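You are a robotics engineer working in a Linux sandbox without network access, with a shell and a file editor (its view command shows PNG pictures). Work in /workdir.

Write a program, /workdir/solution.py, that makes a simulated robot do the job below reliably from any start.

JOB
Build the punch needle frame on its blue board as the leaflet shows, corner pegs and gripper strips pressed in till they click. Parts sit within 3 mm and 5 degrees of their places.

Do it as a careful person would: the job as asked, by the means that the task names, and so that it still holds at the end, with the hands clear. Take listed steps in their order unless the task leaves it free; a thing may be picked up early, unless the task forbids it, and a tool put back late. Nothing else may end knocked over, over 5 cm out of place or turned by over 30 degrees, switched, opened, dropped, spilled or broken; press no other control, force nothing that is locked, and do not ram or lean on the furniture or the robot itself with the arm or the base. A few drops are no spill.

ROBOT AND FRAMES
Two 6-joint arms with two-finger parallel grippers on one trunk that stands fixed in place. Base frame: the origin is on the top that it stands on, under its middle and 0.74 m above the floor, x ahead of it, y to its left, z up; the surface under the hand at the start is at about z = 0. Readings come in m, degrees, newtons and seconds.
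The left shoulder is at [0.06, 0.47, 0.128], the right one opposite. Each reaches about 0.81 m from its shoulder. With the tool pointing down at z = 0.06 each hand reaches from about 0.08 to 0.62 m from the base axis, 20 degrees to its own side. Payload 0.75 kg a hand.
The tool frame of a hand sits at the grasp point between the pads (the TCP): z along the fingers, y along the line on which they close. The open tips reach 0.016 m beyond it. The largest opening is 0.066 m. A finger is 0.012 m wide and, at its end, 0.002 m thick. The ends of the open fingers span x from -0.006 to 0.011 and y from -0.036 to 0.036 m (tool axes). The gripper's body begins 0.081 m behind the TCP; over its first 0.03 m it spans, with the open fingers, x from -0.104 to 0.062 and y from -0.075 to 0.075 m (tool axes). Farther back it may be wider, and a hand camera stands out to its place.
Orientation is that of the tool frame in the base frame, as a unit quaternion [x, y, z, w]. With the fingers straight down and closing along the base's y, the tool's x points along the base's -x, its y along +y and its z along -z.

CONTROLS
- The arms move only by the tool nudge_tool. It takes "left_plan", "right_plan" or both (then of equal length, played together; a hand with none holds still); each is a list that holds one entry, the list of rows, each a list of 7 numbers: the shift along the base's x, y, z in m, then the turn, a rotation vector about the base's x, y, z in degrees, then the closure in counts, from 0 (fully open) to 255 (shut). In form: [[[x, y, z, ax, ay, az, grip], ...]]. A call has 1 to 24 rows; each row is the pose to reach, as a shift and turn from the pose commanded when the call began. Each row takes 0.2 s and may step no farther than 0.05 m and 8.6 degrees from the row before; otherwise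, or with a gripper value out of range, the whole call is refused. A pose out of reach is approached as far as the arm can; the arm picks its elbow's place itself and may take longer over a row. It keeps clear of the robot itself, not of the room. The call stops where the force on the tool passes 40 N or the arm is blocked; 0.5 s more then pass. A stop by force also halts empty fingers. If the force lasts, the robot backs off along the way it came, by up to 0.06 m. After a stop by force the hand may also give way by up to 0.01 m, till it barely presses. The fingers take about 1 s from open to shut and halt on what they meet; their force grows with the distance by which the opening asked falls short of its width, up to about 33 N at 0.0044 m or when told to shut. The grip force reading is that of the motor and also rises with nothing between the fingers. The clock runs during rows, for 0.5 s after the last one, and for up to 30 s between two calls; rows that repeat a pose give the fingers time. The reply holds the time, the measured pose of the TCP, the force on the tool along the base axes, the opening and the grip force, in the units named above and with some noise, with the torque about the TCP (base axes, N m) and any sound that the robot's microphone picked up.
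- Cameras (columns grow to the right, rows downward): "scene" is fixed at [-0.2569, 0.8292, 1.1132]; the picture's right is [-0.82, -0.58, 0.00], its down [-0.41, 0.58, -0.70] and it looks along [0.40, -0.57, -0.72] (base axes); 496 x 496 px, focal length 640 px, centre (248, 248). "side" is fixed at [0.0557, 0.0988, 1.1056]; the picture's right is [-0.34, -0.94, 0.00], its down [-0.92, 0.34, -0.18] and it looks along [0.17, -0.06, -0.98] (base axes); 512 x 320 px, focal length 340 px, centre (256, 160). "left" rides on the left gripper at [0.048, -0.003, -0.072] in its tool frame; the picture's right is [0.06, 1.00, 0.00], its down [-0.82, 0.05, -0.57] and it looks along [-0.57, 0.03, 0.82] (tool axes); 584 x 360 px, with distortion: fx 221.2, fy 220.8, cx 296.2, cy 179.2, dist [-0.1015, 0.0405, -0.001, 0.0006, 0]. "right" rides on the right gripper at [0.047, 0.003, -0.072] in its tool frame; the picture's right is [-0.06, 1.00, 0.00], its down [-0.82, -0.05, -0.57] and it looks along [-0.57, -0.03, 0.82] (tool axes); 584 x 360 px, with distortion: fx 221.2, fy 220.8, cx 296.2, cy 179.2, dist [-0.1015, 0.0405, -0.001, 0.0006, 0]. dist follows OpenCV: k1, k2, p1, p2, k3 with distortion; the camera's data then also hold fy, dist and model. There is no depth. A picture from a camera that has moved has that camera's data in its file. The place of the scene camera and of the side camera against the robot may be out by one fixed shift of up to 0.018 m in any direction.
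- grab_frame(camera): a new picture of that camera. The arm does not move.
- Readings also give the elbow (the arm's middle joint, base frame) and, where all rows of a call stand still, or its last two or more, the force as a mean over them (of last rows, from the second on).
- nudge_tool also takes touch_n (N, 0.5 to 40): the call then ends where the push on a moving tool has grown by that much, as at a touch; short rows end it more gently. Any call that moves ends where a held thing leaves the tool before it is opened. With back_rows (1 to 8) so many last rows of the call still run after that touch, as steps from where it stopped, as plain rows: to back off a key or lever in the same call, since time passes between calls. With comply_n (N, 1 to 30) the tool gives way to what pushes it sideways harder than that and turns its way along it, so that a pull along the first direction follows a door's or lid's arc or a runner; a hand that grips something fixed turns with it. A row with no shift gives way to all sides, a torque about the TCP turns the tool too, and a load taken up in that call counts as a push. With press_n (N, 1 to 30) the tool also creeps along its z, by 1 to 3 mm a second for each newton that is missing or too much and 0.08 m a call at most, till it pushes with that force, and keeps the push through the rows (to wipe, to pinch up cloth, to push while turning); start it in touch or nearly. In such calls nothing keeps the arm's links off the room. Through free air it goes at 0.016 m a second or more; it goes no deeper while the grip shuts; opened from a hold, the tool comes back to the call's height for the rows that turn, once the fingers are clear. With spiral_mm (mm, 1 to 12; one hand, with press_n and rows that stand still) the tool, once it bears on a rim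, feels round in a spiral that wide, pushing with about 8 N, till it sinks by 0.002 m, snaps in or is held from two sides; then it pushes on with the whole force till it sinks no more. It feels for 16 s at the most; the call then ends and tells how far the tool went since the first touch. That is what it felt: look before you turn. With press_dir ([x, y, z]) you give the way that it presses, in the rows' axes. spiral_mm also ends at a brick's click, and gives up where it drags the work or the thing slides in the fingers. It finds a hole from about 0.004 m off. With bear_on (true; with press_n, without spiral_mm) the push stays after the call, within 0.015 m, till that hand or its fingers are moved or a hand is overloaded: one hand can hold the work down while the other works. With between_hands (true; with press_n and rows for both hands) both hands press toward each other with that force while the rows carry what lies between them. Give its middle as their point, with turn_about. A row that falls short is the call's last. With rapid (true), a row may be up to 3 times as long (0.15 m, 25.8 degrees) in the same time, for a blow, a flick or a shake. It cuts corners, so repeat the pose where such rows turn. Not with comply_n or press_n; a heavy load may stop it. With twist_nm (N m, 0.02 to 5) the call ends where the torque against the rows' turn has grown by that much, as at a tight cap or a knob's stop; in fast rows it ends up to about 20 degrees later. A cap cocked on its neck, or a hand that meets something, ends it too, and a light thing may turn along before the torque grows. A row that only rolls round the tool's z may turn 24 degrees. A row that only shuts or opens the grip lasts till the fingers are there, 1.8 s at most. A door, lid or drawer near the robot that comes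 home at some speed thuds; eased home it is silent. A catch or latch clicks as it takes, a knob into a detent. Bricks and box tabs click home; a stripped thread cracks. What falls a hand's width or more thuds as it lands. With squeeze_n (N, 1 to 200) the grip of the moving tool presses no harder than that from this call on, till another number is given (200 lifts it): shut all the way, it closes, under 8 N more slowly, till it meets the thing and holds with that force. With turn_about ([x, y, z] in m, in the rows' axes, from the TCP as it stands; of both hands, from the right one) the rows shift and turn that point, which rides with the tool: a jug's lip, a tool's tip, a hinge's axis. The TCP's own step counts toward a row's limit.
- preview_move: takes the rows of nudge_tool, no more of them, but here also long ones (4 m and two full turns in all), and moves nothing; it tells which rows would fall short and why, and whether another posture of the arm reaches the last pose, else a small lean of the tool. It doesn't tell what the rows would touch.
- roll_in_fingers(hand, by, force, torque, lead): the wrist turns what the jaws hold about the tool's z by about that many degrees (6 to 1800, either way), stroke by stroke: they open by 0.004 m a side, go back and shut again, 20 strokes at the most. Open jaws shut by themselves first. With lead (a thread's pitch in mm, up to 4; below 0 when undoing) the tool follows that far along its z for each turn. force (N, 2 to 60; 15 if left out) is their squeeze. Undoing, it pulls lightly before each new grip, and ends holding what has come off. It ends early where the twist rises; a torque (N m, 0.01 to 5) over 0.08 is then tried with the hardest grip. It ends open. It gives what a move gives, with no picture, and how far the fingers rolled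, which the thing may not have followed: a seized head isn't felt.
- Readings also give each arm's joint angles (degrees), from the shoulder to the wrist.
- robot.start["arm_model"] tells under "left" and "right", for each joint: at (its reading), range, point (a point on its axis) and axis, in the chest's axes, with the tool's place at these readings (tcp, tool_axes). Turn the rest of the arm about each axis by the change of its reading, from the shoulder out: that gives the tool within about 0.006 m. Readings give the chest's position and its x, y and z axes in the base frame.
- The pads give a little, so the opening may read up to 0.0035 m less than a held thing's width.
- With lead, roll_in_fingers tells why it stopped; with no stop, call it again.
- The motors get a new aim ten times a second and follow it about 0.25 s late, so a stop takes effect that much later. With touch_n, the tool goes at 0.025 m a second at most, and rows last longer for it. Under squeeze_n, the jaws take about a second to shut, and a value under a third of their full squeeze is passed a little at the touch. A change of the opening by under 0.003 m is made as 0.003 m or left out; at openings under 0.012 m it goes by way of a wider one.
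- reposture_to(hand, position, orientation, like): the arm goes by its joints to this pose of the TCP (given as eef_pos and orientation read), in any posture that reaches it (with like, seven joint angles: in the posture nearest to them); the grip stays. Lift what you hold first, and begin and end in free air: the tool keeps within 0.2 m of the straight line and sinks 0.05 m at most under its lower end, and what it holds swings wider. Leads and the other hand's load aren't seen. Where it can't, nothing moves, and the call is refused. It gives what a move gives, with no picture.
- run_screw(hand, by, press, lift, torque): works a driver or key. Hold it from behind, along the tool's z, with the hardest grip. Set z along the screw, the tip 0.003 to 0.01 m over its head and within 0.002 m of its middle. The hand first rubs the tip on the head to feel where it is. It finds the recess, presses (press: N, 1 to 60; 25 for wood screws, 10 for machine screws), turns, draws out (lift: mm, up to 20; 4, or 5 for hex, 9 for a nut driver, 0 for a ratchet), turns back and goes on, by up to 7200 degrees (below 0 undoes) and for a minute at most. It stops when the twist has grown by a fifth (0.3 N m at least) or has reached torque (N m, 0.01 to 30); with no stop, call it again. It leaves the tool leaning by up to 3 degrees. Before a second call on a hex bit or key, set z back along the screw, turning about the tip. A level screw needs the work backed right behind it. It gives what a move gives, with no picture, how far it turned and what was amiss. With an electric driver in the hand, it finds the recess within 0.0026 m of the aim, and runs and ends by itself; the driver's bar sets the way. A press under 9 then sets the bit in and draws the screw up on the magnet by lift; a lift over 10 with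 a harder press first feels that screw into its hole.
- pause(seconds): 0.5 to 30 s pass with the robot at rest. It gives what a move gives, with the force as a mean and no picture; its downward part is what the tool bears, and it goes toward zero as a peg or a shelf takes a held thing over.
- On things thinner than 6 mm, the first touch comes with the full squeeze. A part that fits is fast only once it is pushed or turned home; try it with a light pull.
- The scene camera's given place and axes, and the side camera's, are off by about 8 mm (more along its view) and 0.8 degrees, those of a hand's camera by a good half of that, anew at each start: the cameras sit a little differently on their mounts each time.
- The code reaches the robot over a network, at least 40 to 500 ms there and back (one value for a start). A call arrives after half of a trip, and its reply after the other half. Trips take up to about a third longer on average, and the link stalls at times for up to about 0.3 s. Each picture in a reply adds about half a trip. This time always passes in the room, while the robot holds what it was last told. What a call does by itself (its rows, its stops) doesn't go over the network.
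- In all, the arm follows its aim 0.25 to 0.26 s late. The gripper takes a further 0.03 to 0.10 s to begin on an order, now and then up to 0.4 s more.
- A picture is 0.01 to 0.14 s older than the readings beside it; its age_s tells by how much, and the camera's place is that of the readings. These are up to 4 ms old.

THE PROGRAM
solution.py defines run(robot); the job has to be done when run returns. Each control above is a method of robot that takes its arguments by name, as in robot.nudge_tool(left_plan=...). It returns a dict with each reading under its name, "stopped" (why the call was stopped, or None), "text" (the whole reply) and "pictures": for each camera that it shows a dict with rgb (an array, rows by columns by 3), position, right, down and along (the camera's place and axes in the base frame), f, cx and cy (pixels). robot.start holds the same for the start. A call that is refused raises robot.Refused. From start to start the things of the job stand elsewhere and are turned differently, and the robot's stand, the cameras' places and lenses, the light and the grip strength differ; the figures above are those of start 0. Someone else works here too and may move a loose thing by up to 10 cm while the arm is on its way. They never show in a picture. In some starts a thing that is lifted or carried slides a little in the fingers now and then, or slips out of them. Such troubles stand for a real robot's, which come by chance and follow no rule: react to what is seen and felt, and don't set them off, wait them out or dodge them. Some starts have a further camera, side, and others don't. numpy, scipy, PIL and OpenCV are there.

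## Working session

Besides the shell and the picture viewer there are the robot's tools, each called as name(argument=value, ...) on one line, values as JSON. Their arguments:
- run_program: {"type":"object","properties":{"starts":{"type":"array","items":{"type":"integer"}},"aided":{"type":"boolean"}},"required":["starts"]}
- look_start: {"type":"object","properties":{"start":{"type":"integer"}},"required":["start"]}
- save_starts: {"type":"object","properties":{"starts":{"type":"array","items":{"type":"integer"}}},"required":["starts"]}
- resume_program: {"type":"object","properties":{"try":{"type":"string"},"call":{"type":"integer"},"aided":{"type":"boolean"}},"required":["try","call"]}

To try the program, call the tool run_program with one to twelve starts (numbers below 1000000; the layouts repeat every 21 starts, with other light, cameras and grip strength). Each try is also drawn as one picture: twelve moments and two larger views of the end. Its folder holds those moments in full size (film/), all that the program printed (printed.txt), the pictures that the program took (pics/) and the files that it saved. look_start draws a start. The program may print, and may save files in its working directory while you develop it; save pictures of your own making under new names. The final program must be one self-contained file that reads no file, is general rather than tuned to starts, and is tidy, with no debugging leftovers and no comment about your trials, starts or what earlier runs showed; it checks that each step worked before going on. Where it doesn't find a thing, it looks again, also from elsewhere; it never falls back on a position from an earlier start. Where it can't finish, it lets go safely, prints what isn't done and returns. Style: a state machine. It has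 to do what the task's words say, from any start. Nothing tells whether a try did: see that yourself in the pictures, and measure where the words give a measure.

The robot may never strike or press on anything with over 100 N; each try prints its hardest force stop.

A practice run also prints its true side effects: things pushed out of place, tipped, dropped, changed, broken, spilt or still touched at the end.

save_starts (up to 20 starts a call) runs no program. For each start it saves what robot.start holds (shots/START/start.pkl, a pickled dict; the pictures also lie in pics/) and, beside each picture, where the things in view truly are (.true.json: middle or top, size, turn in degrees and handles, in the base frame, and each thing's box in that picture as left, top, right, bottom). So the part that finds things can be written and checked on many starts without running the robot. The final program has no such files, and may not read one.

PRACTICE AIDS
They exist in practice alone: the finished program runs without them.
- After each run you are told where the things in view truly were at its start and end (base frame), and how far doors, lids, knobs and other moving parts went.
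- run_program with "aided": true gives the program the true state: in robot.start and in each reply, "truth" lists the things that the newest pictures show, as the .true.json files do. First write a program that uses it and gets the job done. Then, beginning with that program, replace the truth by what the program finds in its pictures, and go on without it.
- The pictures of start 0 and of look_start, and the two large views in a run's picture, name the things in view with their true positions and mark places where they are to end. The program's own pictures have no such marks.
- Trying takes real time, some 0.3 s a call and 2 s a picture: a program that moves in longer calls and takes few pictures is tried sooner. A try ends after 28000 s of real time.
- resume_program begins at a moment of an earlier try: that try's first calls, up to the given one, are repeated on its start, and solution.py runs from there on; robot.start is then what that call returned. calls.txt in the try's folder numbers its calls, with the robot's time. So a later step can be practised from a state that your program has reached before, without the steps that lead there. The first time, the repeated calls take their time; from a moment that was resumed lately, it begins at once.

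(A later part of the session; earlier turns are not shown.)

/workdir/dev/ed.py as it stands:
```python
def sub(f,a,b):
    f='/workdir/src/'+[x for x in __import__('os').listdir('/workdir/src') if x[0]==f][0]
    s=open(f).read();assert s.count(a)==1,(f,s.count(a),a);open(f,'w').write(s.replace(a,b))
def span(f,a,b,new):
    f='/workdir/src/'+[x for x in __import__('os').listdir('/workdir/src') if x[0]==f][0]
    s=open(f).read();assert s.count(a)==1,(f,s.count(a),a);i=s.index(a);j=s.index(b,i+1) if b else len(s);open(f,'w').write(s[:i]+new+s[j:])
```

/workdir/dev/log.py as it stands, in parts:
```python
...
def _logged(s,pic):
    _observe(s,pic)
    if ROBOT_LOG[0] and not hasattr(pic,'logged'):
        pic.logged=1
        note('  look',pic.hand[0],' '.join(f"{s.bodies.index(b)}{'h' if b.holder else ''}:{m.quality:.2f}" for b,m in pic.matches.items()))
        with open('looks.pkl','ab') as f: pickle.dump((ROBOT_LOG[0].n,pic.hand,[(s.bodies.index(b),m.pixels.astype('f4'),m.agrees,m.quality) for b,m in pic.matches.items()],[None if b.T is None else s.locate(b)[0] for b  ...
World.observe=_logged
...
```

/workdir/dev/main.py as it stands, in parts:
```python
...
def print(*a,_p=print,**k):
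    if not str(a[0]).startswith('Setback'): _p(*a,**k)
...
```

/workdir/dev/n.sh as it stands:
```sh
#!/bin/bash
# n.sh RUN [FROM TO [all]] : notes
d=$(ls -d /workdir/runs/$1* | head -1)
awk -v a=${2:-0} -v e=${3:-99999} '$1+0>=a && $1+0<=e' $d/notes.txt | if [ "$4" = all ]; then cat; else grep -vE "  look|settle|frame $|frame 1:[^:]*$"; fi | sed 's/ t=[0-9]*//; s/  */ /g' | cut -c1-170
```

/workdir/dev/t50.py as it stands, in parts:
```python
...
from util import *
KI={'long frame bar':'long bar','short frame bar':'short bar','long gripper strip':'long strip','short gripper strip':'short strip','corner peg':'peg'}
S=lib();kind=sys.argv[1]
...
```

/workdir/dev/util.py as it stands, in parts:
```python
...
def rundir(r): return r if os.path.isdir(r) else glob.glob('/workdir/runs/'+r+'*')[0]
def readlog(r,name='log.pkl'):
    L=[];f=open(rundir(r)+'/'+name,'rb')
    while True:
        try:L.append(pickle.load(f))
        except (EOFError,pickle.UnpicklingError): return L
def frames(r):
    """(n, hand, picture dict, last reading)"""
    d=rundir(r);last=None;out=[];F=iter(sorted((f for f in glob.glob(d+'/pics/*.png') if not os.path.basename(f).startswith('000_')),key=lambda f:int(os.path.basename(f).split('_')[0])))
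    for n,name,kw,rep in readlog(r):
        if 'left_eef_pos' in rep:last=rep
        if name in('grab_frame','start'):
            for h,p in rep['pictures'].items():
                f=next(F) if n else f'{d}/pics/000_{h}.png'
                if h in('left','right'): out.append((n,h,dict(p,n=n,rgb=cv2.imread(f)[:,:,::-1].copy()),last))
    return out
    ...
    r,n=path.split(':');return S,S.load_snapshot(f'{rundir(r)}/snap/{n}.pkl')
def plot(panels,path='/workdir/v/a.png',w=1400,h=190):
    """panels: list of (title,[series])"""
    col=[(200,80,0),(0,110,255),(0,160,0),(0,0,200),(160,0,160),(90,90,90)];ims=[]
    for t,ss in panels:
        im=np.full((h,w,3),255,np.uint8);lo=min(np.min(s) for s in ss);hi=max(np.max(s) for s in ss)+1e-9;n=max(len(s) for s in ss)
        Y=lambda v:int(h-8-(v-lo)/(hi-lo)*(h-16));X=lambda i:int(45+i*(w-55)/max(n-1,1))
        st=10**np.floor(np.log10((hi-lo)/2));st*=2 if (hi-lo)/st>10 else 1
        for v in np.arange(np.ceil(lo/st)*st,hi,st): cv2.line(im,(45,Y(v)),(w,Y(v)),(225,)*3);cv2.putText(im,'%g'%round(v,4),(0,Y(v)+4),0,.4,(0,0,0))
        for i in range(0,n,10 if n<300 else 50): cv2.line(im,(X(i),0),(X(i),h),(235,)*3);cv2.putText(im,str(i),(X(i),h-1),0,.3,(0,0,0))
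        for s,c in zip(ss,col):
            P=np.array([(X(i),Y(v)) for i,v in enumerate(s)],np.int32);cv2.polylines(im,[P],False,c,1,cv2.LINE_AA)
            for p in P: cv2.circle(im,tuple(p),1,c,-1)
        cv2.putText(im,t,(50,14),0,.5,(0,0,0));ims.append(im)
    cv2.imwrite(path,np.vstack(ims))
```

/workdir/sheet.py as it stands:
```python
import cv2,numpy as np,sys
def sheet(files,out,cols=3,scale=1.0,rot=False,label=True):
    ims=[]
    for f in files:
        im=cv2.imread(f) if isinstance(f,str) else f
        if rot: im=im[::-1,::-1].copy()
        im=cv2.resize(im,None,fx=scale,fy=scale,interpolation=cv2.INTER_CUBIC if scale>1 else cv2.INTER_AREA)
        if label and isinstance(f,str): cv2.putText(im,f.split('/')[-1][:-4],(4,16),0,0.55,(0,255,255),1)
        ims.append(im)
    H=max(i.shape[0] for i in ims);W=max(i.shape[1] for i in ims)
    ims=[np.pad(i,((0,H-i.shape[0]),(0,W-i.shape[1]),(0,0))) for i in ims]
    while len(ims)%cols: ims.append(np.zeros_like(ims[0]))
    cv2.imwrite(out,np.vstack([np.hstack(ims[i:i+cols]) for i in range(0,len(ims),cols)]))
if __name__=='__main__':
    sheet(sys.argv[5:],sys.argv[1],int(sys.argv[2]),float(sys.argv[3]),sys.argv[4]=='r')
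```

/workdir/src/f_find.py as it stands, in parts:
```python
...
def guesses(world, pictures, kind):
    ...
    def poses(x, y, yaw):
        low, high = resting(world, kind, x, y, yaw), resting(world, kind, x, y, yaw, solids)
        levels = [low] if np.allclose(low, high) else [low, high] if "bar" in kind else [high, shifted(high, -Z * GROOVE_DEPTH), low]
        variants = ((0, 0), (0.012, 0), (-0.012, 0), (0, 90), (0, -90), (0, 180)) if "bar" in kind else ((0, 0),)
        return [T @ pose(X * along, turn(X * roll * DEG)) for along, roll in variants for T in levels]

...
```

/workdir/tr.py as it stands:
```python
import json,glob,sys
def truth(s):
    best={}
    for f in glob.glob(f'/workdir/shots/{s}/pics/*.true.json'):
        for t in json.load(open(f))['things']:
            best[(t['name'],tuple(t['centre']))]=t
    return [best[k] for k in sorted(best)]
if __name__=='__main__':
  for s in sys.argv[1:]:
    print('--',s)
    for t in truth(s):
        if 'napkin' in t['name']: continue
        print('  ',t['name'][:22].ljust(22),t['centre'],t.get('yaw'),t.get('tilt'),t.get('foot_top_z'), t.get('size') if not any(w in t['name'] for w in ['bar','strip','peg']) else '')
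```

```bash
cd /workdir/dev; export OMP_NUM_THREADS=1; grep -n "CHECK p7" ../runs/042*/notes.txt; ./n.sh 042 840 905 all | cut -c1-150
```

```text
168:863 CHECK p7 t=1344
176:874 CHECK p7 t=1370
184:885 CHECK p7 t=1396
197:901 CHECK p7 t=1429
235:961 CHECK p7 t=1566
248:982 CHECK p7 t=1618
842 look l 0:1.00 2:0.79 6:0.93
843 settle 0.51 (0)
847 ! nudge_tool snap 
848 push True -1.4/10/1 -0.2/18/2 -0.1/20/2 -1.1/25/4 0.1/3/1 drift [-0.7 0. ]
852 look l 0:1.00 2:0.99 6:0.99 1:1.00 5:1.00 4:0.95 10:0.97
852 frame 1:[0.8 0.3 0.2] 9:[0.1 0.2 0.1]C
852 EXAMINE p7
858 look r 0:1.00 7:0.67
858 ribbing 0.8 (0)
858 ribbing 0.0 (0)
858 ribbing 0.0 (0)
858 ribbing 2.7 (0)
863 look r 0:0.96 7:0.35
863 frame 1:[0.8 0.3 0.2]
863 CHECK p7
867 look r 0:0.99 7:0.76
871 look r 0:0.98 8:0.71 7:0.76
871 find_parts lost [] 1s
871 frame 1:[0.8 0.3 0.2]
871 EXAMINE p7
874 look r 0:0.99 7:0.63
874 frame 1:[0.8 0.3 0.2]
874 CHECK p7
877 look r 0:0.97 8:0.79 7:0.87
881 look r 0:1.00 7:0.77
881 find_parts lost [] 1s
881 frame 1:[0.8 0.3 0.2]
881 EXAMINE p7
885 look r 0:0.97 7:0.60
885 frame 1:[0.8 0.3 0.2]
885 CHECK p7
888 look r 0:0.99 8:0.66 7:0.81
892 look r 0:1.00 7:0.77
892 find_parts lost [7] 1s
892 frame 1:[0.8 0.3 0.2]
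892 SEARCH p7
895 look r 0:0.98
898 look r 0:0.99
898 find_parts lost [] 1s
898 frame 1:[0.8 0.3 0.2]
898 EXAMINE p7
901 look r 0:0.93 7:0.58
901 frame 1:[0.8 0.3 0.2]
901 CHECK p7
904 look r 0:0.98 8:0.71 7:0.63
```

```bash
cd /workdir/dev; export OMP_NUM_THREADS=1; python3 - <<'E'
from util import *
d=rundir('042');K={l[0]:l for l in readlog(d,'looks.pkl')}
F=sorted((f for f in glob.glob(d+'/pics/*.png') if not os.path.basename(f).startswith('000_')),key=lambda f:int(os.path.basename(f).split('_')[0]))
G=[n for n,name,kw,r in readlog(d) if name=='grab_frame'];F=dict(zip(G,F[len(F)-len(G):]));ims=[]
for n in (858,863,874,877,885,901):
    for b,px,ag,q in K[n][2]:
        if b==7:
            c=px.mean(0);im=cv2.imread(F[n]);sc=2.5;M=np.float32([[sc,0,300-c[0]*sc],[0,sc,200-c[1]*sc]]);im=cv2.warpAffine(im,M,(600,400),flags=cv2.INTER_CUBIC)
            for u,a in zip(px,ag): cv2.circle(im,tuple((M@np.r_[u,1]).astype(int)),1,(0,255,0) if a else (0,0,255),-1)
            cv2.putText(im,f'{n} {q:.2f}',(5,20),0,.7,(0,255,255),2);ims.append(im);print(n,K[n][3][7].round(3)[:3].tolist())
sheet(ims,'/workdir/v/a.png',3)
print([t for t in readlog(d)[0][3].get('truth',[]) if 'short grip' in t['name']])
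E
```

```text
858 [[0.999, 0.032, -0.001, 0.435], [-0.032, 0.999, -0.001, -0.544], [0.001, 0.001, 1.0, 0.006]]
863 [[0.999, 0.032, -0.001, 0.435], [-0.032, 0.999, -0.001, -0.544], [0.001, 0.001, 1.0, 0.006]]
874 [[-0.999, -0.035, 0.001, 0.434], [0.035, -0.998, -0.044, -0.543], [0.003, -0.044, 0.999, 0.007]]
877 [[-0.999, -0.036, -0.004, 0.434], [0.036, -0.999, -0.033, -0.543], [-0.003, -0.033, 0.999, 0.007]]
885 [[-0.999, -0.033, 0.001, 0.434], [0.033, -0.997, -0.075, -0.543], [0.003, -0.075, 0.997, 0.007]]
901 [[-0.999, -0.042, -0.029, 0.434], [0.043, -0.998, -0.049, -0.543], [-0.027, -0.05, 0.998, 0.007]]
[{'name': 'short gripper strip', 'centre': [0.255, -0.186, 0.015], 'size': [0.11, 0.014, 0.014], 'yaw': -140.0, 'tilt': 0, 'foot_top_z': [0.008, 0.022]}, {'name': 'short gripper strip', 'centre': [0.436, -0.542, 0.007], 'size': [0.11, 0.014, 0.014], 'yaw': -2.0, 'tilt': 90, 'foot_top_z': [0.0, 0.014]}]
```

View /workdir/v/a.png

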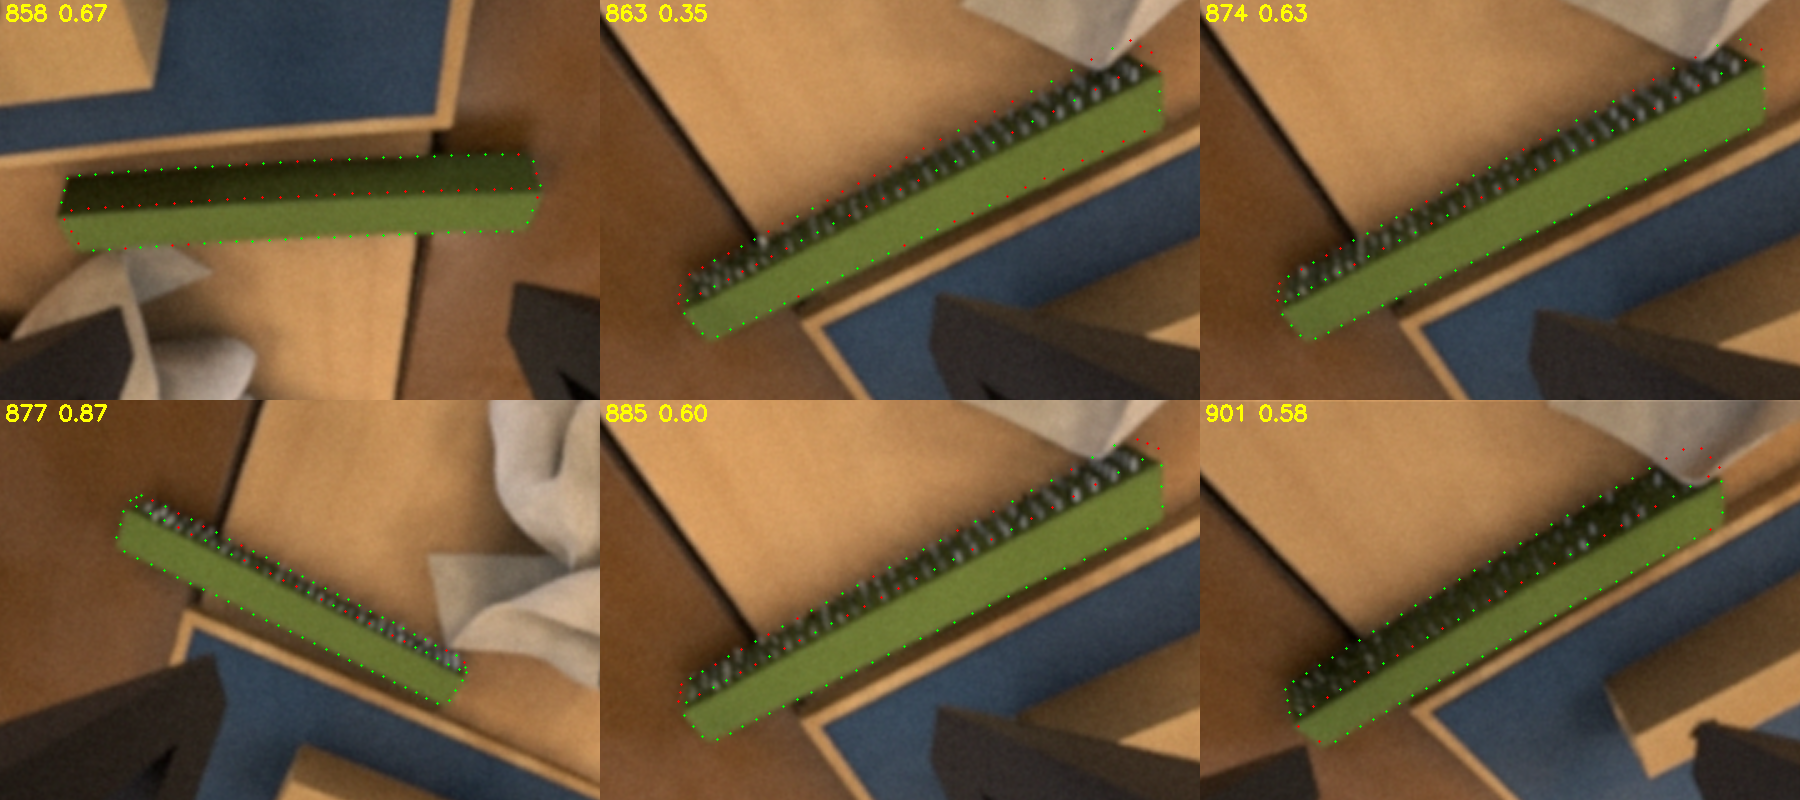

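```bash
cd /workdir/dev; export OMP_NUM_THREADS=1; cat > /tmp/e1.py <<'E'
from ed import *
sub('f','(0, 90), (0, -90), (0, 180)) if "bar" in kind else ((0, 0),)','(0, 90), (0, -90), (0, 180)) if "bar" in kind else ((0, 0), (0, 90))')
E
PYTHONPATH=. python3 /tmp/e1.py; for d in ../runs/040*; do grep -B1 -A5 "SETBACK.*not where" $d/notes.txt | grep -E "look|SETBACK" | cut -c1-120 | sed "s/^/${d: -3} /"; done
```

```text
146 494   look l 0:1.00 2:1.00
146 494 SETBACK the short bar is not where it was
146 501   look l 0:1.00 2:0.93 1:0.91 4:0.89
146 505   look l 8:0.81 0:0.99 6:0.98 5:0.83 12:0.66 2:0.91 1:0.95 4:0.89 3:0.90
146 1182   look l 0:1.00 3:0.88 7:0.96 1:0.96 5:0.94 12:0.65 4:0.85
146 1182 SETBACK the peg is not where it was
146 1188   look l 0:0.93 2:0.95 1:0.98 6:0.96 5:0.95 3:0.97 7:0.73 12:0.59
146 1193   look r 0:1.00 1:0.95 5:0.92 2:0.97 3:0.91 4:0.97 12:0.71
147 300   look r 0:1.00 5:0.90 8:0.94 6:0.98 7:0.88 2:0.92 1:0.87 3:0.98 10:0.67 11:0.96 9:0.98
147 300 SETBACK the peg is not where it was
147 305   look r 0:0.99 5:0.91 8:0.95 6:0.99 7:0.90 11:0.92 9:0.83 12:1.00 10:0.79
147 309   look r 0:1.00 5:0.97 8:0.87 6:0.97 11:0.97 12:0.96 10:0.83
148 55   look l 2:0.00 0:1.00 6:0.92
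148 55 SETBACK the long bar is not where it was
148 62   look r 0:0.90 5:0.93 6:0.97 8:0.97 2:0.00
148 66   look l 0:0.98 8:0.88 10:0.70 11:0.31 2:0.00
148 741   look r 0:0.96 6:0.90 5:0.98 11:0.71
148 741 SETBACK the peg is not where it was
148 748   look r 0:0.99 8:0.94 11:0.97
148 752   look r 0:0.98 6:0.93 8:0.91 5:0.96 7:0.79 2:0.73 1:0.94 3:0.62 4:0.64 12:0.95 11:0.93
149 157   look l 0:0.89 4:0.99 3:0.01
149 157 SETBACK the short bar is not where it was
149 163   look l 0:1.00 2:0.90 4:0.97 3:0.16
149 167   look l 0:0.91 4:0.98 3:0.11
150 466   look r 0:1.00 5:1.00 10:0.00
150 466 SETBACK the peg is not where it was
150 475   look r 0:1.00 6:1.00 7:0.92 8:1.00 5:0.94 10:0.00
150 479   look r 0:0.89 6:0.97 7:0.92 8:0.94 5:0.98 1:0.77 3:0.77 2:0.82 12:0.89 9:0.79 10:0.00
153 156   look l 0:1.00 4:0.94 3:0.84
153 156 SETBACK the short bar is not where it was
153 162   look l 0:1.00 2:0.92 3:0.94
153 166   look l 0:1.00 1:0.75 4:0.93 2:0.90 3:0.98
153 171   look l 0:1.00 4:0.96 3:0.86
153 171 SETBACK the short bar is not where it was
153 177   look l 0:1.00 2:0.92 3:0.95
153 181   look l 0:1.00 1:0.74 2:0.87 4:0.97 3:0.96
154 231   look l 0:1.00 4:0.09
154 231 SETBACK the short bar is not where it was
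154 237   look l 0:1.00 1:0.96 2:0.99 4:0.19
154 241   look l 0:0.97 1:0.92 2:0.97 4:0.18
155 463   look r 0:1.00 5:0.96 7:0.88 6:0.97 3:0.93 11:0.00
155 463 SETBACK the peg is not where it was
155 470   look r 0:1.00 5:0.92 7:0.88 6:1.00 10:0.84 11:0.00
155 474   look r 0:0.99 5:0.94 6:0.99 11:0.00
```

```bash
cd /workdir; cat src/h_hand.py src/c_arm.py
```

```text
# ------------------------------------------------------------------ hands

JOINT_SETS = np.array(list(itertools.product((0, 1), repeat=6)))[1:]
JOINT_JUMP = np.array([0.08, 0.08, 0.1, 0.2, 0.25, 0.2]) * DEG


def viewpoint(target, yaw, distance, slant=0.0):
    """The tool's pose at which the free part of its camera's picture shows the target."""
    R = turn(Z * yaw) @ turn(Y * (16 * DEG - slant)) @ DOWN
    return pose(np.array(target) - R @ (SIGHT * distance + CAMERA_PLACE), R)


class Hand:
    """An arm with its gripper and its camera, moved in the terms of the room."""

    def __init__(self, arm, world, planner, palette):
        self.arm, self.name, self.world, self.planner, self.palette = arm, arm.name, world, planner, palette
        self.side = 1 if self.name == "left" else -1
        self.other = None

    @property
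    def T(self):
        return self.world.tool(self.name, self.arm.q)[0]

    @property
    def load(self):
        return next((part for part in self.world.parts if part.holder == self.name), None)

    def points(self):
        """Points on the hand and on what it holds, in the tool frame."""
        points, part = hand_points(self.arm.width), self.load
        if part:
            corners = part.shape.corners
            points = np.vstack([points, carry(part.T, np.linspace(corners[:4], corners[4:], 9).reshape(-1, 3))])
        return points

    def take_readings(self):
        self.other.arm.read(self.arm.reply)
        for hand in (self, self.other):
            self.world.follow_arm(hand.name, hand.arm.q)

    def snap(self):
        self.arm.rest()
        self.take_readings()
        self.check_load()
        picture = Picture(self.arm.robot.grab_frame(camera=self.name)["pictures"][self.name], self.name, self.arm.q, self.arm.width)
        self.palette.classify(picture)
        return picture

    def look(self):
        picture = self.snap()
        self.world.observe(picture)
        return picture

    def open_to(self, width):
        if abs(width - self.arm.width) > 0.0015 or self.arm.grip == 255:
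            self.arm.set_opening(width)

    def close(self):
        self.arm.set_opening(0)
        self.arm.rest()
        self.take_readings()

    def check_load(self):
        part = self.load
        if part and self.arm.width < part.width - 0.005:
            self.world.forget(part)
            raise Setback(f"the {part.kind} slipped out of the {self.name} hand")

    def run(self, postures):
        free = self.arm.run(postures)
        self.take_readings()
        self.check_load()
        if not free:
            self.planner.failures[self.name].append(self.world.tool(self.name, postures[-1])[0])
            raise Setback(f"the {self.name} arm didn't get there: {self.arm.reply['stopped'] or 'out of reach'}")

    def slide(self, *goals, stride=0.012):
        """Goes straight through poses nearby."""
        stops = [self.arm.T] + [self.world.reading_for(self.name, goal) for goal in goals]
        self.run([q for a, b in zip(stops, stops[1:]) for q in self.arm.line(a, b, stride)])

    def raised(self, T):
        """The pose above T in which all clears the parts, drawn in as far as the arm's reach calls for."""
        T = shifted(T, Z * max(0, CARRY_HEIGHT - carry(T, self.points())[:, 2].min()))
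        inward = unit((self.arm.chain.shoulder - T[:3, 3]) * (1, 1, 0))
        for _ in range(10):
            if self.planner.posture(self.name, T)[2] > JOINT_LOW[2]:
                break
            T = shifted(T, 0.004 * inward)
        return T

    def lifted(self, q):
        """A posture on the way, raised where the hand or its load would pass too low."""
        chain, lack = self.arm.chain, CARRY_HEIGHT - carry(self.world.tool(self.name, q)[0], self.points())[:, 2].min()
        return chain.inverse(shifted(chain.forward(q)[0], Z * lack)) if lack > 0.002 else q

    def risk(self, postures):
        """How near a way comes to the fixtures, the parts, the other hand and the joints' limits."""
        offset = self.world.errors[self.name][OFFSET]
        points = np.array([carry(self.arm.chain.forward(q + offset)[0], self.points()[::3]) for q in postures])
        other = carry(self.other.T, self.other.points()[::7])
        gaps = (self.planner.fixture_gap(points).min(1) - 0.025, points[..., 2].min(1) - CARRY_HEIGHT + 0.004,
                norm(points[:, ::3, None] - other, axis=3).min((1, 2)) - 0.08, np.array([joint_margin(q) for q in postures]))
        return sum(max(0, min(0, gap[0], gap[-1]) - gap.min()) for gap in gaps) + 1e-4 * len(postures)

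    def travel(self, goal):
        """Goes up, over and down, by way of the board's middle where the direct way is tight."""
        arm, reading = self.arm, lambda T: self.world.reading_for(self.name, T)
        start, end = self.raised(self.T), self.raised(goal)
        middle = (start[:3, 3] + end[:3, 3]) / 2
        hubs = [middle + 0.02 * Z] + [np.array([0.3, y, middle[2] + 0.01]) for y in (middle[1], 0.25 * self.side)]
        routes = []
        for vias in [[]] + [[pose(hub, T[:3, :3]) for T in (start, end)] for hub in hubs]:
            stops = [arm.chain.inverse(reading(T)) for T in (start, *vias, end)]
            routes.append([stops[0]] + [self.lifted(q) for a, b in zip(stops, stops[1:]) for q in arm.between(a, b)])
            if self.risk(routes[-1]) < 0.008:
                break
        route = min(routes, key=self.risk)
        self.run(arm.line(arm.T, reading(start), 0.02) + route[1:] + arm.line(reading(end), reading(goal), 0.02))

    def settle(self, goal, marks, tolerance, tries=8, scale=np.diag([1, 1, 0.4])):
        """Turns as few joints as will do till the marks, points in the tool frame, are where the goal has them."""
        arm, aim = self.arm, self.world.reading_for(self.name, goal)
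        for attempt in range(tries + 1):
            T, points, axes = arm.chain.forward(arm.q)
            at = carry(T, marks)
            miss = (carry(aim, marks) - at) @ scale
            worst = norm(miss, axis=1).max()
            if worst < tolerance or attempt == tries:
                return worst
            wanted = np.r_[miss.ravel() / np.sqrt(len(at)), 0.015 * step_between(T, aim)[3:]]
            levers = np.cross(axes[:, None], at - points[:, None]) @ scale / np.sqrt(len(at))
            J = np.c_[levers.reshape(6, -1), 0.015 * axes].T
            options = []
            for moved in JOINT_SETS:
                K = J * moved
                change = np.linalg.solve(K.T @ K + 1e-5 * np.eye(6), K.T @ wanted)
                options.append((norm(wanted - K @ change) ** 2 + norm(K * JOINT_JUMP) ** 2, change))
            self.run([arm.q + min(options, key=lambda option: option[0])[1]])

    def see(self, part):
        picture = self.look()
        if not self.world.bears_out(picture, part):
            raise Setback(f"the {part.kind} is not where it was")
        return picture

    def approach(self, goal):
        """Goes to a pose with the other hand out of the way, and opens if there is no load."""
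        self.other.park()
        self.travel(goal)
        if not self.load:
            self.open_to(FULL_OPENING)

    def look_about(self, goal):
        """Looks from both sides of a pose, where the load hides less of what lies under it."""
        for offset in (-0.07, 0.05):
            T = self.raised(goal @ pose(X * offset))
            if np.isfinite(self.planner.awkwardness(self.name, T)) and self.planner.fixture_gap(carry(T, self.points())).min() > 0:
                self.travel(T)
                self.look()

    def take(self, part, move):
        """From over the part: closes round it, and makes sure that the pads have its width between them."""
        aim = lambda: self.world.locate(part)[0] @ move.grasp.tool
        depth = FINGER_TIP[2] - carry(inverse(move.grasp.tool), part.shape.corners)[:, 2].clip(0).min() + 0.005
        part.failed_grasps.append(move.grasp.tool)
        self.open_to(move.opening)
        self.slide(backed(aim(), depth))
        self.look()
        self.settle(backed(aim(), depth), FINGER_TIP[None], 0.0007, tries=4)
        self.slide(aim(), stride=0.008)
        self.settle(aim(), FINGER_TIP[None], 0.001, tries=2, scale=np.eye(3))
        self.close()
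        if not -0.0037 < self.arm.width - move.grasp.width < 0.0025:
            self.world.loosen(part, SLIPPED if part.holder else MOVED[part.kind])
            raise Setback(f"the fingers missed the {part.kind}")
        self.world.grip(part, self.name, inverse(move.grasp.tool))
        part.width, part.failed_grasps = move.grasp.width, []
        if part.kind == "peg":
            part.T = hanging(part.T, Z)

    def reach_beside(self, part, grasp):
        """Brings the shut fingers down next to a part."""
        aim = lambda: part.T @ grasp.tool
        self.approach(backed(aim(), HOVER))
        self.see(part)
        self.close()
        self.slide(backed(aim(), 0.018))
        self.look()
        self.slide(aim(), stride=0.006)
        self.settle(aim(), FINGER_TIP[None], 0.0008, tries=4)

    def sweep(self, start, way, distance, stride):
        """Pushes what lies a run-up ahead of the fingers by so much, and draws back."""
        end = shifted(start, way * (RUN_UP + distance))
        self.slide(end, stride=stride)
        self.slide(shifted(end, -RUN_UP * way), backed(end, HOVER))

    def height_over(self, aim, marks):
        return (carry(self.T, marks) - carry(aim, marks))[:, 2].mean()

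    def arc_at(self, aim, marks):
        """The way that the marks go at the aim as the shoulder turns down."""
        _, points, axes = self.arm.chain.forward(self.arm.q)
        return np.cross(axes[1], carry(aim, marks).mean(0) - points[1])

    def line_up(self, aim, marks, tolerance):
        """Settles the load a little over the aim, on the arc along which the shoulder would lower it there."""
        arc = self.arc_at(aim, marks)
        rise = arc / arc[2]
        self.settle(shifted(aim, 0.0035 * rise), marks, tolerance, 10, np.array([X, Y, (-rise[0], -rise[1], 0.15)]))

    def lower(self, aim, marks, depth, leans):
        """Lowers the load by the shoulder alone till it is that far under the aim, or bears on something."""
        arm = self.arm
        slack = (arm.play(arm.q) + arm.q - arm.command)[1]
        first = slack - (self.height_over(aim, marks) + depth + 0.0015) / self.arc_at(aim, marks)[2]
        for angle in [max(first, 0.2 * DEG)] + [0.4 * DEG] * (leans - 1):
            if self.height_over(aim, marks) > -depth:
                arm.lean(angle)
                self.take_readings()

    def push_till_click(self, most_force, most_way):
        """Pushes straight down, harder while it gets no farther. Each joint's command leads by what that force bends it."""
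        arm, force = self.arm, 0.0
        floor = arm.T[2, 3] - most_way
        while force <= most_force and arm.T[2, 3] > floor and not arm.clicked:
            T, points, axes = arm.chain.forward(arm.q + self.world.errors[self.name][OFFSET])
            levers, height = -np.cross(axes, carry(T, FINGER_TIP) - points)[:, 2], arm.T[2, 3]
            descent = arm.chain.inverse(shifted(arm.T, -0.003 * Z)) - arm.q
            way = np.sign(descent) * (abs(descent) > 0.1 * DEG)
            if not arm.lead_to(arm.q + descent + way * arm.play(arm.q) + force * levers / STIFFNESS, way):
                break
            force += 4 * (height - arm.T[2, 3] < 0.0015)
        arm.lead_to(arm.q, np.zeros(6))
        self.take_readings()

    def let_go(self, opening):
        part = self.load
        self.open_to(opening)
        self.world.rehome(part, None)
        self.world.loosen(part, six(0.002, 0.1) if part.kind == "peg" else six(0.0007, (0.015, 0.015, 0.005)))
        self.slide(backed(self.T, HOVER))

    def put_down_here(self):
        """Lowers the load, if there is one, till it is about to touch, and lets go."""
        if self.load:
            points = carry(self.T, self.points())
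            clearance = (points[:, 2] - ground(self.world, points, self.world.solids())).min()
            try:
                self.slide(shifted(self.T, -Z * clearance), stride=0.006)
            finally:
                if self.load:
                    self.let_go(self.load.width + 0.016)

    def park(self):
        if self.side * self.T[1, 3] < 0.36 or self.T[2, 3] < 0.12:
            self.travel(pose((0.28, 0.42 * self.side, 0.16), turn(-Z * self.side * 30 * DEG) @ DOWN))

# ------------------------------------------------------------------ arms

FULL_OPENING = 0.066
JOINT_LOW = np.array([-170, -85, 18, -110, 14, -168]) * DEG
JOINT_HIGH = np.array([170, 78, 155, 110, 122, 168]) * DEG
LINK_WEIGHTS = (7.8, 4.9, 3.9, 5.9)
SHOULDER = np.eye(6)[1]
PLAY, PLAY_PER_NM = np.array([0.18, 0.42, 0.37, 0.13, 0.22, 0.2]) * DEG, 0.094 * DEG * SHOULDER
SAG_PER_NM = np.array([0, 0.195, 0.11, 1.3, 0.9, 0]) * DEG
STIFFNESS = np.array([80, 250, 290, 45, 60, 25])


class Setback(Exception):
    """A step went otherwise than planned."""


def joint_margin(q):
    """How far a posture is from the nearest joint limit."""
    return np.minimum(q - JOINT_LOW, JOINT_HIGH - q).min()


class Chain:
    """Waist, shoulder, elbow and a ball wrist; all angles are zero with the arm straight up."""

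    def __init__(self, model, chest):
        point = np.array(model["point"]) + chest
        self.shoulder = point[1]
        self.upper = norm(point[3] - point[1])
        self.fore = norm(point[5] - point[3])
        self.hand = norm(model["tcp"] + chest - point[5])

    def forward(self, q):
        """The tool's pose, and a point on and the direction of each joint's axis."""
        R, p = np.eye(3), self.shoulder
        points, axes = [], []
        for angle, axis, length in zip(q, (Z, Y, Y, Z, Y, Z), (0, self.upper, self.fore, 0, 0, self.hand)):
            points.append(p)
            axes.append(R @ axis)
            R = R @ turn(axis * angle)
            p = p + R[:, 2] * length
        return pose(p, R), np.array(points), np.array(axes)

    def inverse(self, T):
        w = T[:3, 3] - self.hand * T[:3, 2] - self.shoulder
        a, b = self.upper, self.fore
        elbow = np.arccos(np.clip((w @ w - a * a - b * b) / (2 * a * b), -1, 1))
        waist = np.arctan2(w[1], w[0])
        lift = np.arctan2(norm(w[:2]), w[2]) - np.arctan2(b * np.sin(elbow), a + b * np.cos(elbow))
        R = (turn(Z * waist) @ turn(Y * (lift + elbow))).T @ T[:3, :3]
        return np.array([waist, lift, elbow, np.arctan2(R[1, 2], R[0, 2]),
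                         np.arccos(np.clip(R[2, 2], -1, 1)), np.arctan2(R[2, 1], -R[2, 0])])

    def gravity(self, q):
        T, p, axes = self.forward(q)
        centres = np.array([(p[1] + p[2]) / 2, (p[2] + p[3]) / 2, p[4], (p[4] + T[:3, 3]) / 2])
        torque = np.zeros(6)
        for joint, first in ((1, 0), (2, 1), (3, 3), (4, 3)):
            lever = np.dot(LINK_WEIGHTS[first:], centres[first:] - p[joint])
            torque[joint] = lever[0] * axes[joint, 1] - lever[1] * axes[joint, 0]
        return torque


class Arm:
    """Moves one arm in the terms of its own readings, making up for the friction in its joints."""

    def __init__(self, robot, name):
        self.robot, self.name = robot, name
        start = robot.start
        self.chain = Chain(start["arm_model"][name], np.array(start["chest position"]))
        self.grip, self.clicked = 0, False
        self.read(start)
        self.command, self.way, self.extra_play = self.q, np.zeros(6), np.zeros(6)

    def read(self, reply):
        self.reply = reply
        self.clicked |= any(sound in (reply.get("heard") or "") for sound in ("snap", "click"))
        R = Rotation.from_quat(reply[self.name + "_orientation"]).as_matrix()
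        self.T = pose(reply[self.name + "_eef_pos"], R)
        self.q = self.chain.inverse(self.T)
        self.width = reply[self.name + "_grip_width"]
        self.force = np.array(reply.get(self.name + "_mean force", reply[self.name + "_ft_force"]))

    def play(self, q):
        """By how much each joint's command must lead before the joint moves."""
        return PLAY + self.extra_play + PLAY_PER_NM * abs(self.chain.gravity(q))

    def steps_to(self, commands):
        """The shifts and turns from the present command to others, with the arm's sag made up for."""
        origin, *aims = (self.chain.forward(q - SAG_PER_NM * self.chain.gravity(q))[0] for q in (self.command, *commands))
        return [step_between(origin, aim) for aim in aims]

    def send(self, steps, **options):
        """Plays shifts and turns from the present command; false if the arm was stopped or fell short."""
        steps = [s for a, b in zip([np.zeros(6)] + steps, steps) for s in np.linspace(a, b, 2 + int(norm((b - a)[:3]) / 0.048))[1:]]
        rows = [[*map(float, s[:3]), *map(float, s[3:] / DEG), int(self.grip)] for s in steps]
        try:
            self.read(self.robot.nudge_tool(**{self.name + "_plan": [rows]}, **options))
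        except self.robot.Refused as refusal:
            raise Setback(f"a move of the {self.name} arm was refused") from refusal
        if self.reply["stopped"] or "out of reach" in self.reply["text"]:
            self.command, self.way = self.q + SHOULDER * self.play(self.q), SHOULDER
            return False
        return True

    def rest(self, seconds=0.5):
        self.read(self.robot.pause(seconds=seconds))

    def follow(self, postures):
        """Runs through the postures. Each joint's command leads by its play, which is learnt where it turns back."""
        before = last = self.q
        commands, way, command = [], self.way, self.command
        for q in postures:
            moving = abs(q - last) > 0.03 * DEG
            way = np.where(moving, np.sign(q - last), way)
            command = np.where(moving, q + way * self.play(q), command)
            last = np.where(moving, q, last)
            commands.append(command)
        if not self.send(self.steps_to(commands + commands[-1:])):
            return False
        went = np.clip(way * (self.q - before) / DEG, 0, 1)
        turned_back = (way * self.way < 0) & (abs(last - before) > 0.8 * DEG) & (abs(last - before).max() < 20 * DEG)
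        learnt = 0.1 * turned_back * np.clip(way * (last - self.q), -PLAY, PLAY)
        self.extra_play = np.clip(self.extra_play + learnt, -PLAY / 2, PLAY)
        play = self.play(self.q)
        lead = (1 - went) * np.clip(command - self.q, -2 * play, 2 * play) + went * way * play
        self.command, self.way = self.q + lead, way
        return True

    def lead_to(self, command, way):
        """Moves the command, whether the arm can follow it or not."""
        steps = self.steps_to(np.linspace(self.command, command, 5)[1:])
        self.command, self.way = command, way
        return self.send(steps)

    def lean(self, angle):
        """Lowers the shoulder's command alone."""
        return self.lead_to(self.command + angle * SHOULDER, np.where(SHOULDER, 1, self.way))

    def between(self, a, b, stride=0.03):
        """Postures from a to b with all joints turning evenly, a row's step apart at most."""
        poses = [self.chain.forward(q)[0] for q in np.linspace(a, b, 7)]
        steps = np.array([step_between(A, B) for A, B in zip(poses, poses[1:])])
        count = int(6 * max(norm(steps[:, :3], axis=1).max() / stride, norm(steps[:, 3:], axis=1).max() / (5.5 * DEG))) + 1
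        return list(np.linspace(a, b, count + 1)[1:])

    def line(self, start, goal, stride):
        """Postures along a short straight way between two poses."""
        step = step_between(start, goal)
        count = int(max(norm(step[:3]) / stride, norm(step[3:]) / (4 * DEG))) + 1
        return [self.chain.inverse(nudged(start, step * (i + 1) / count)) for i in range(count)]

    def run(self, postures):
        """Runs through any number of postures; false if the arm was stopped or fell short."""
        for part in np.array_split(postures, len(postures) // 20 + 1):
            if not self.follow(part) or abs(self.q - part[-1]).max() > 4 * DEG:
                return False
        return True

    def set_opening(self, width):
        self.grip = round(255 * (1 - np.clip(width / FULL_OPENING, 0, 1)))
        self.send([np.zeros(6)] * 2)
```

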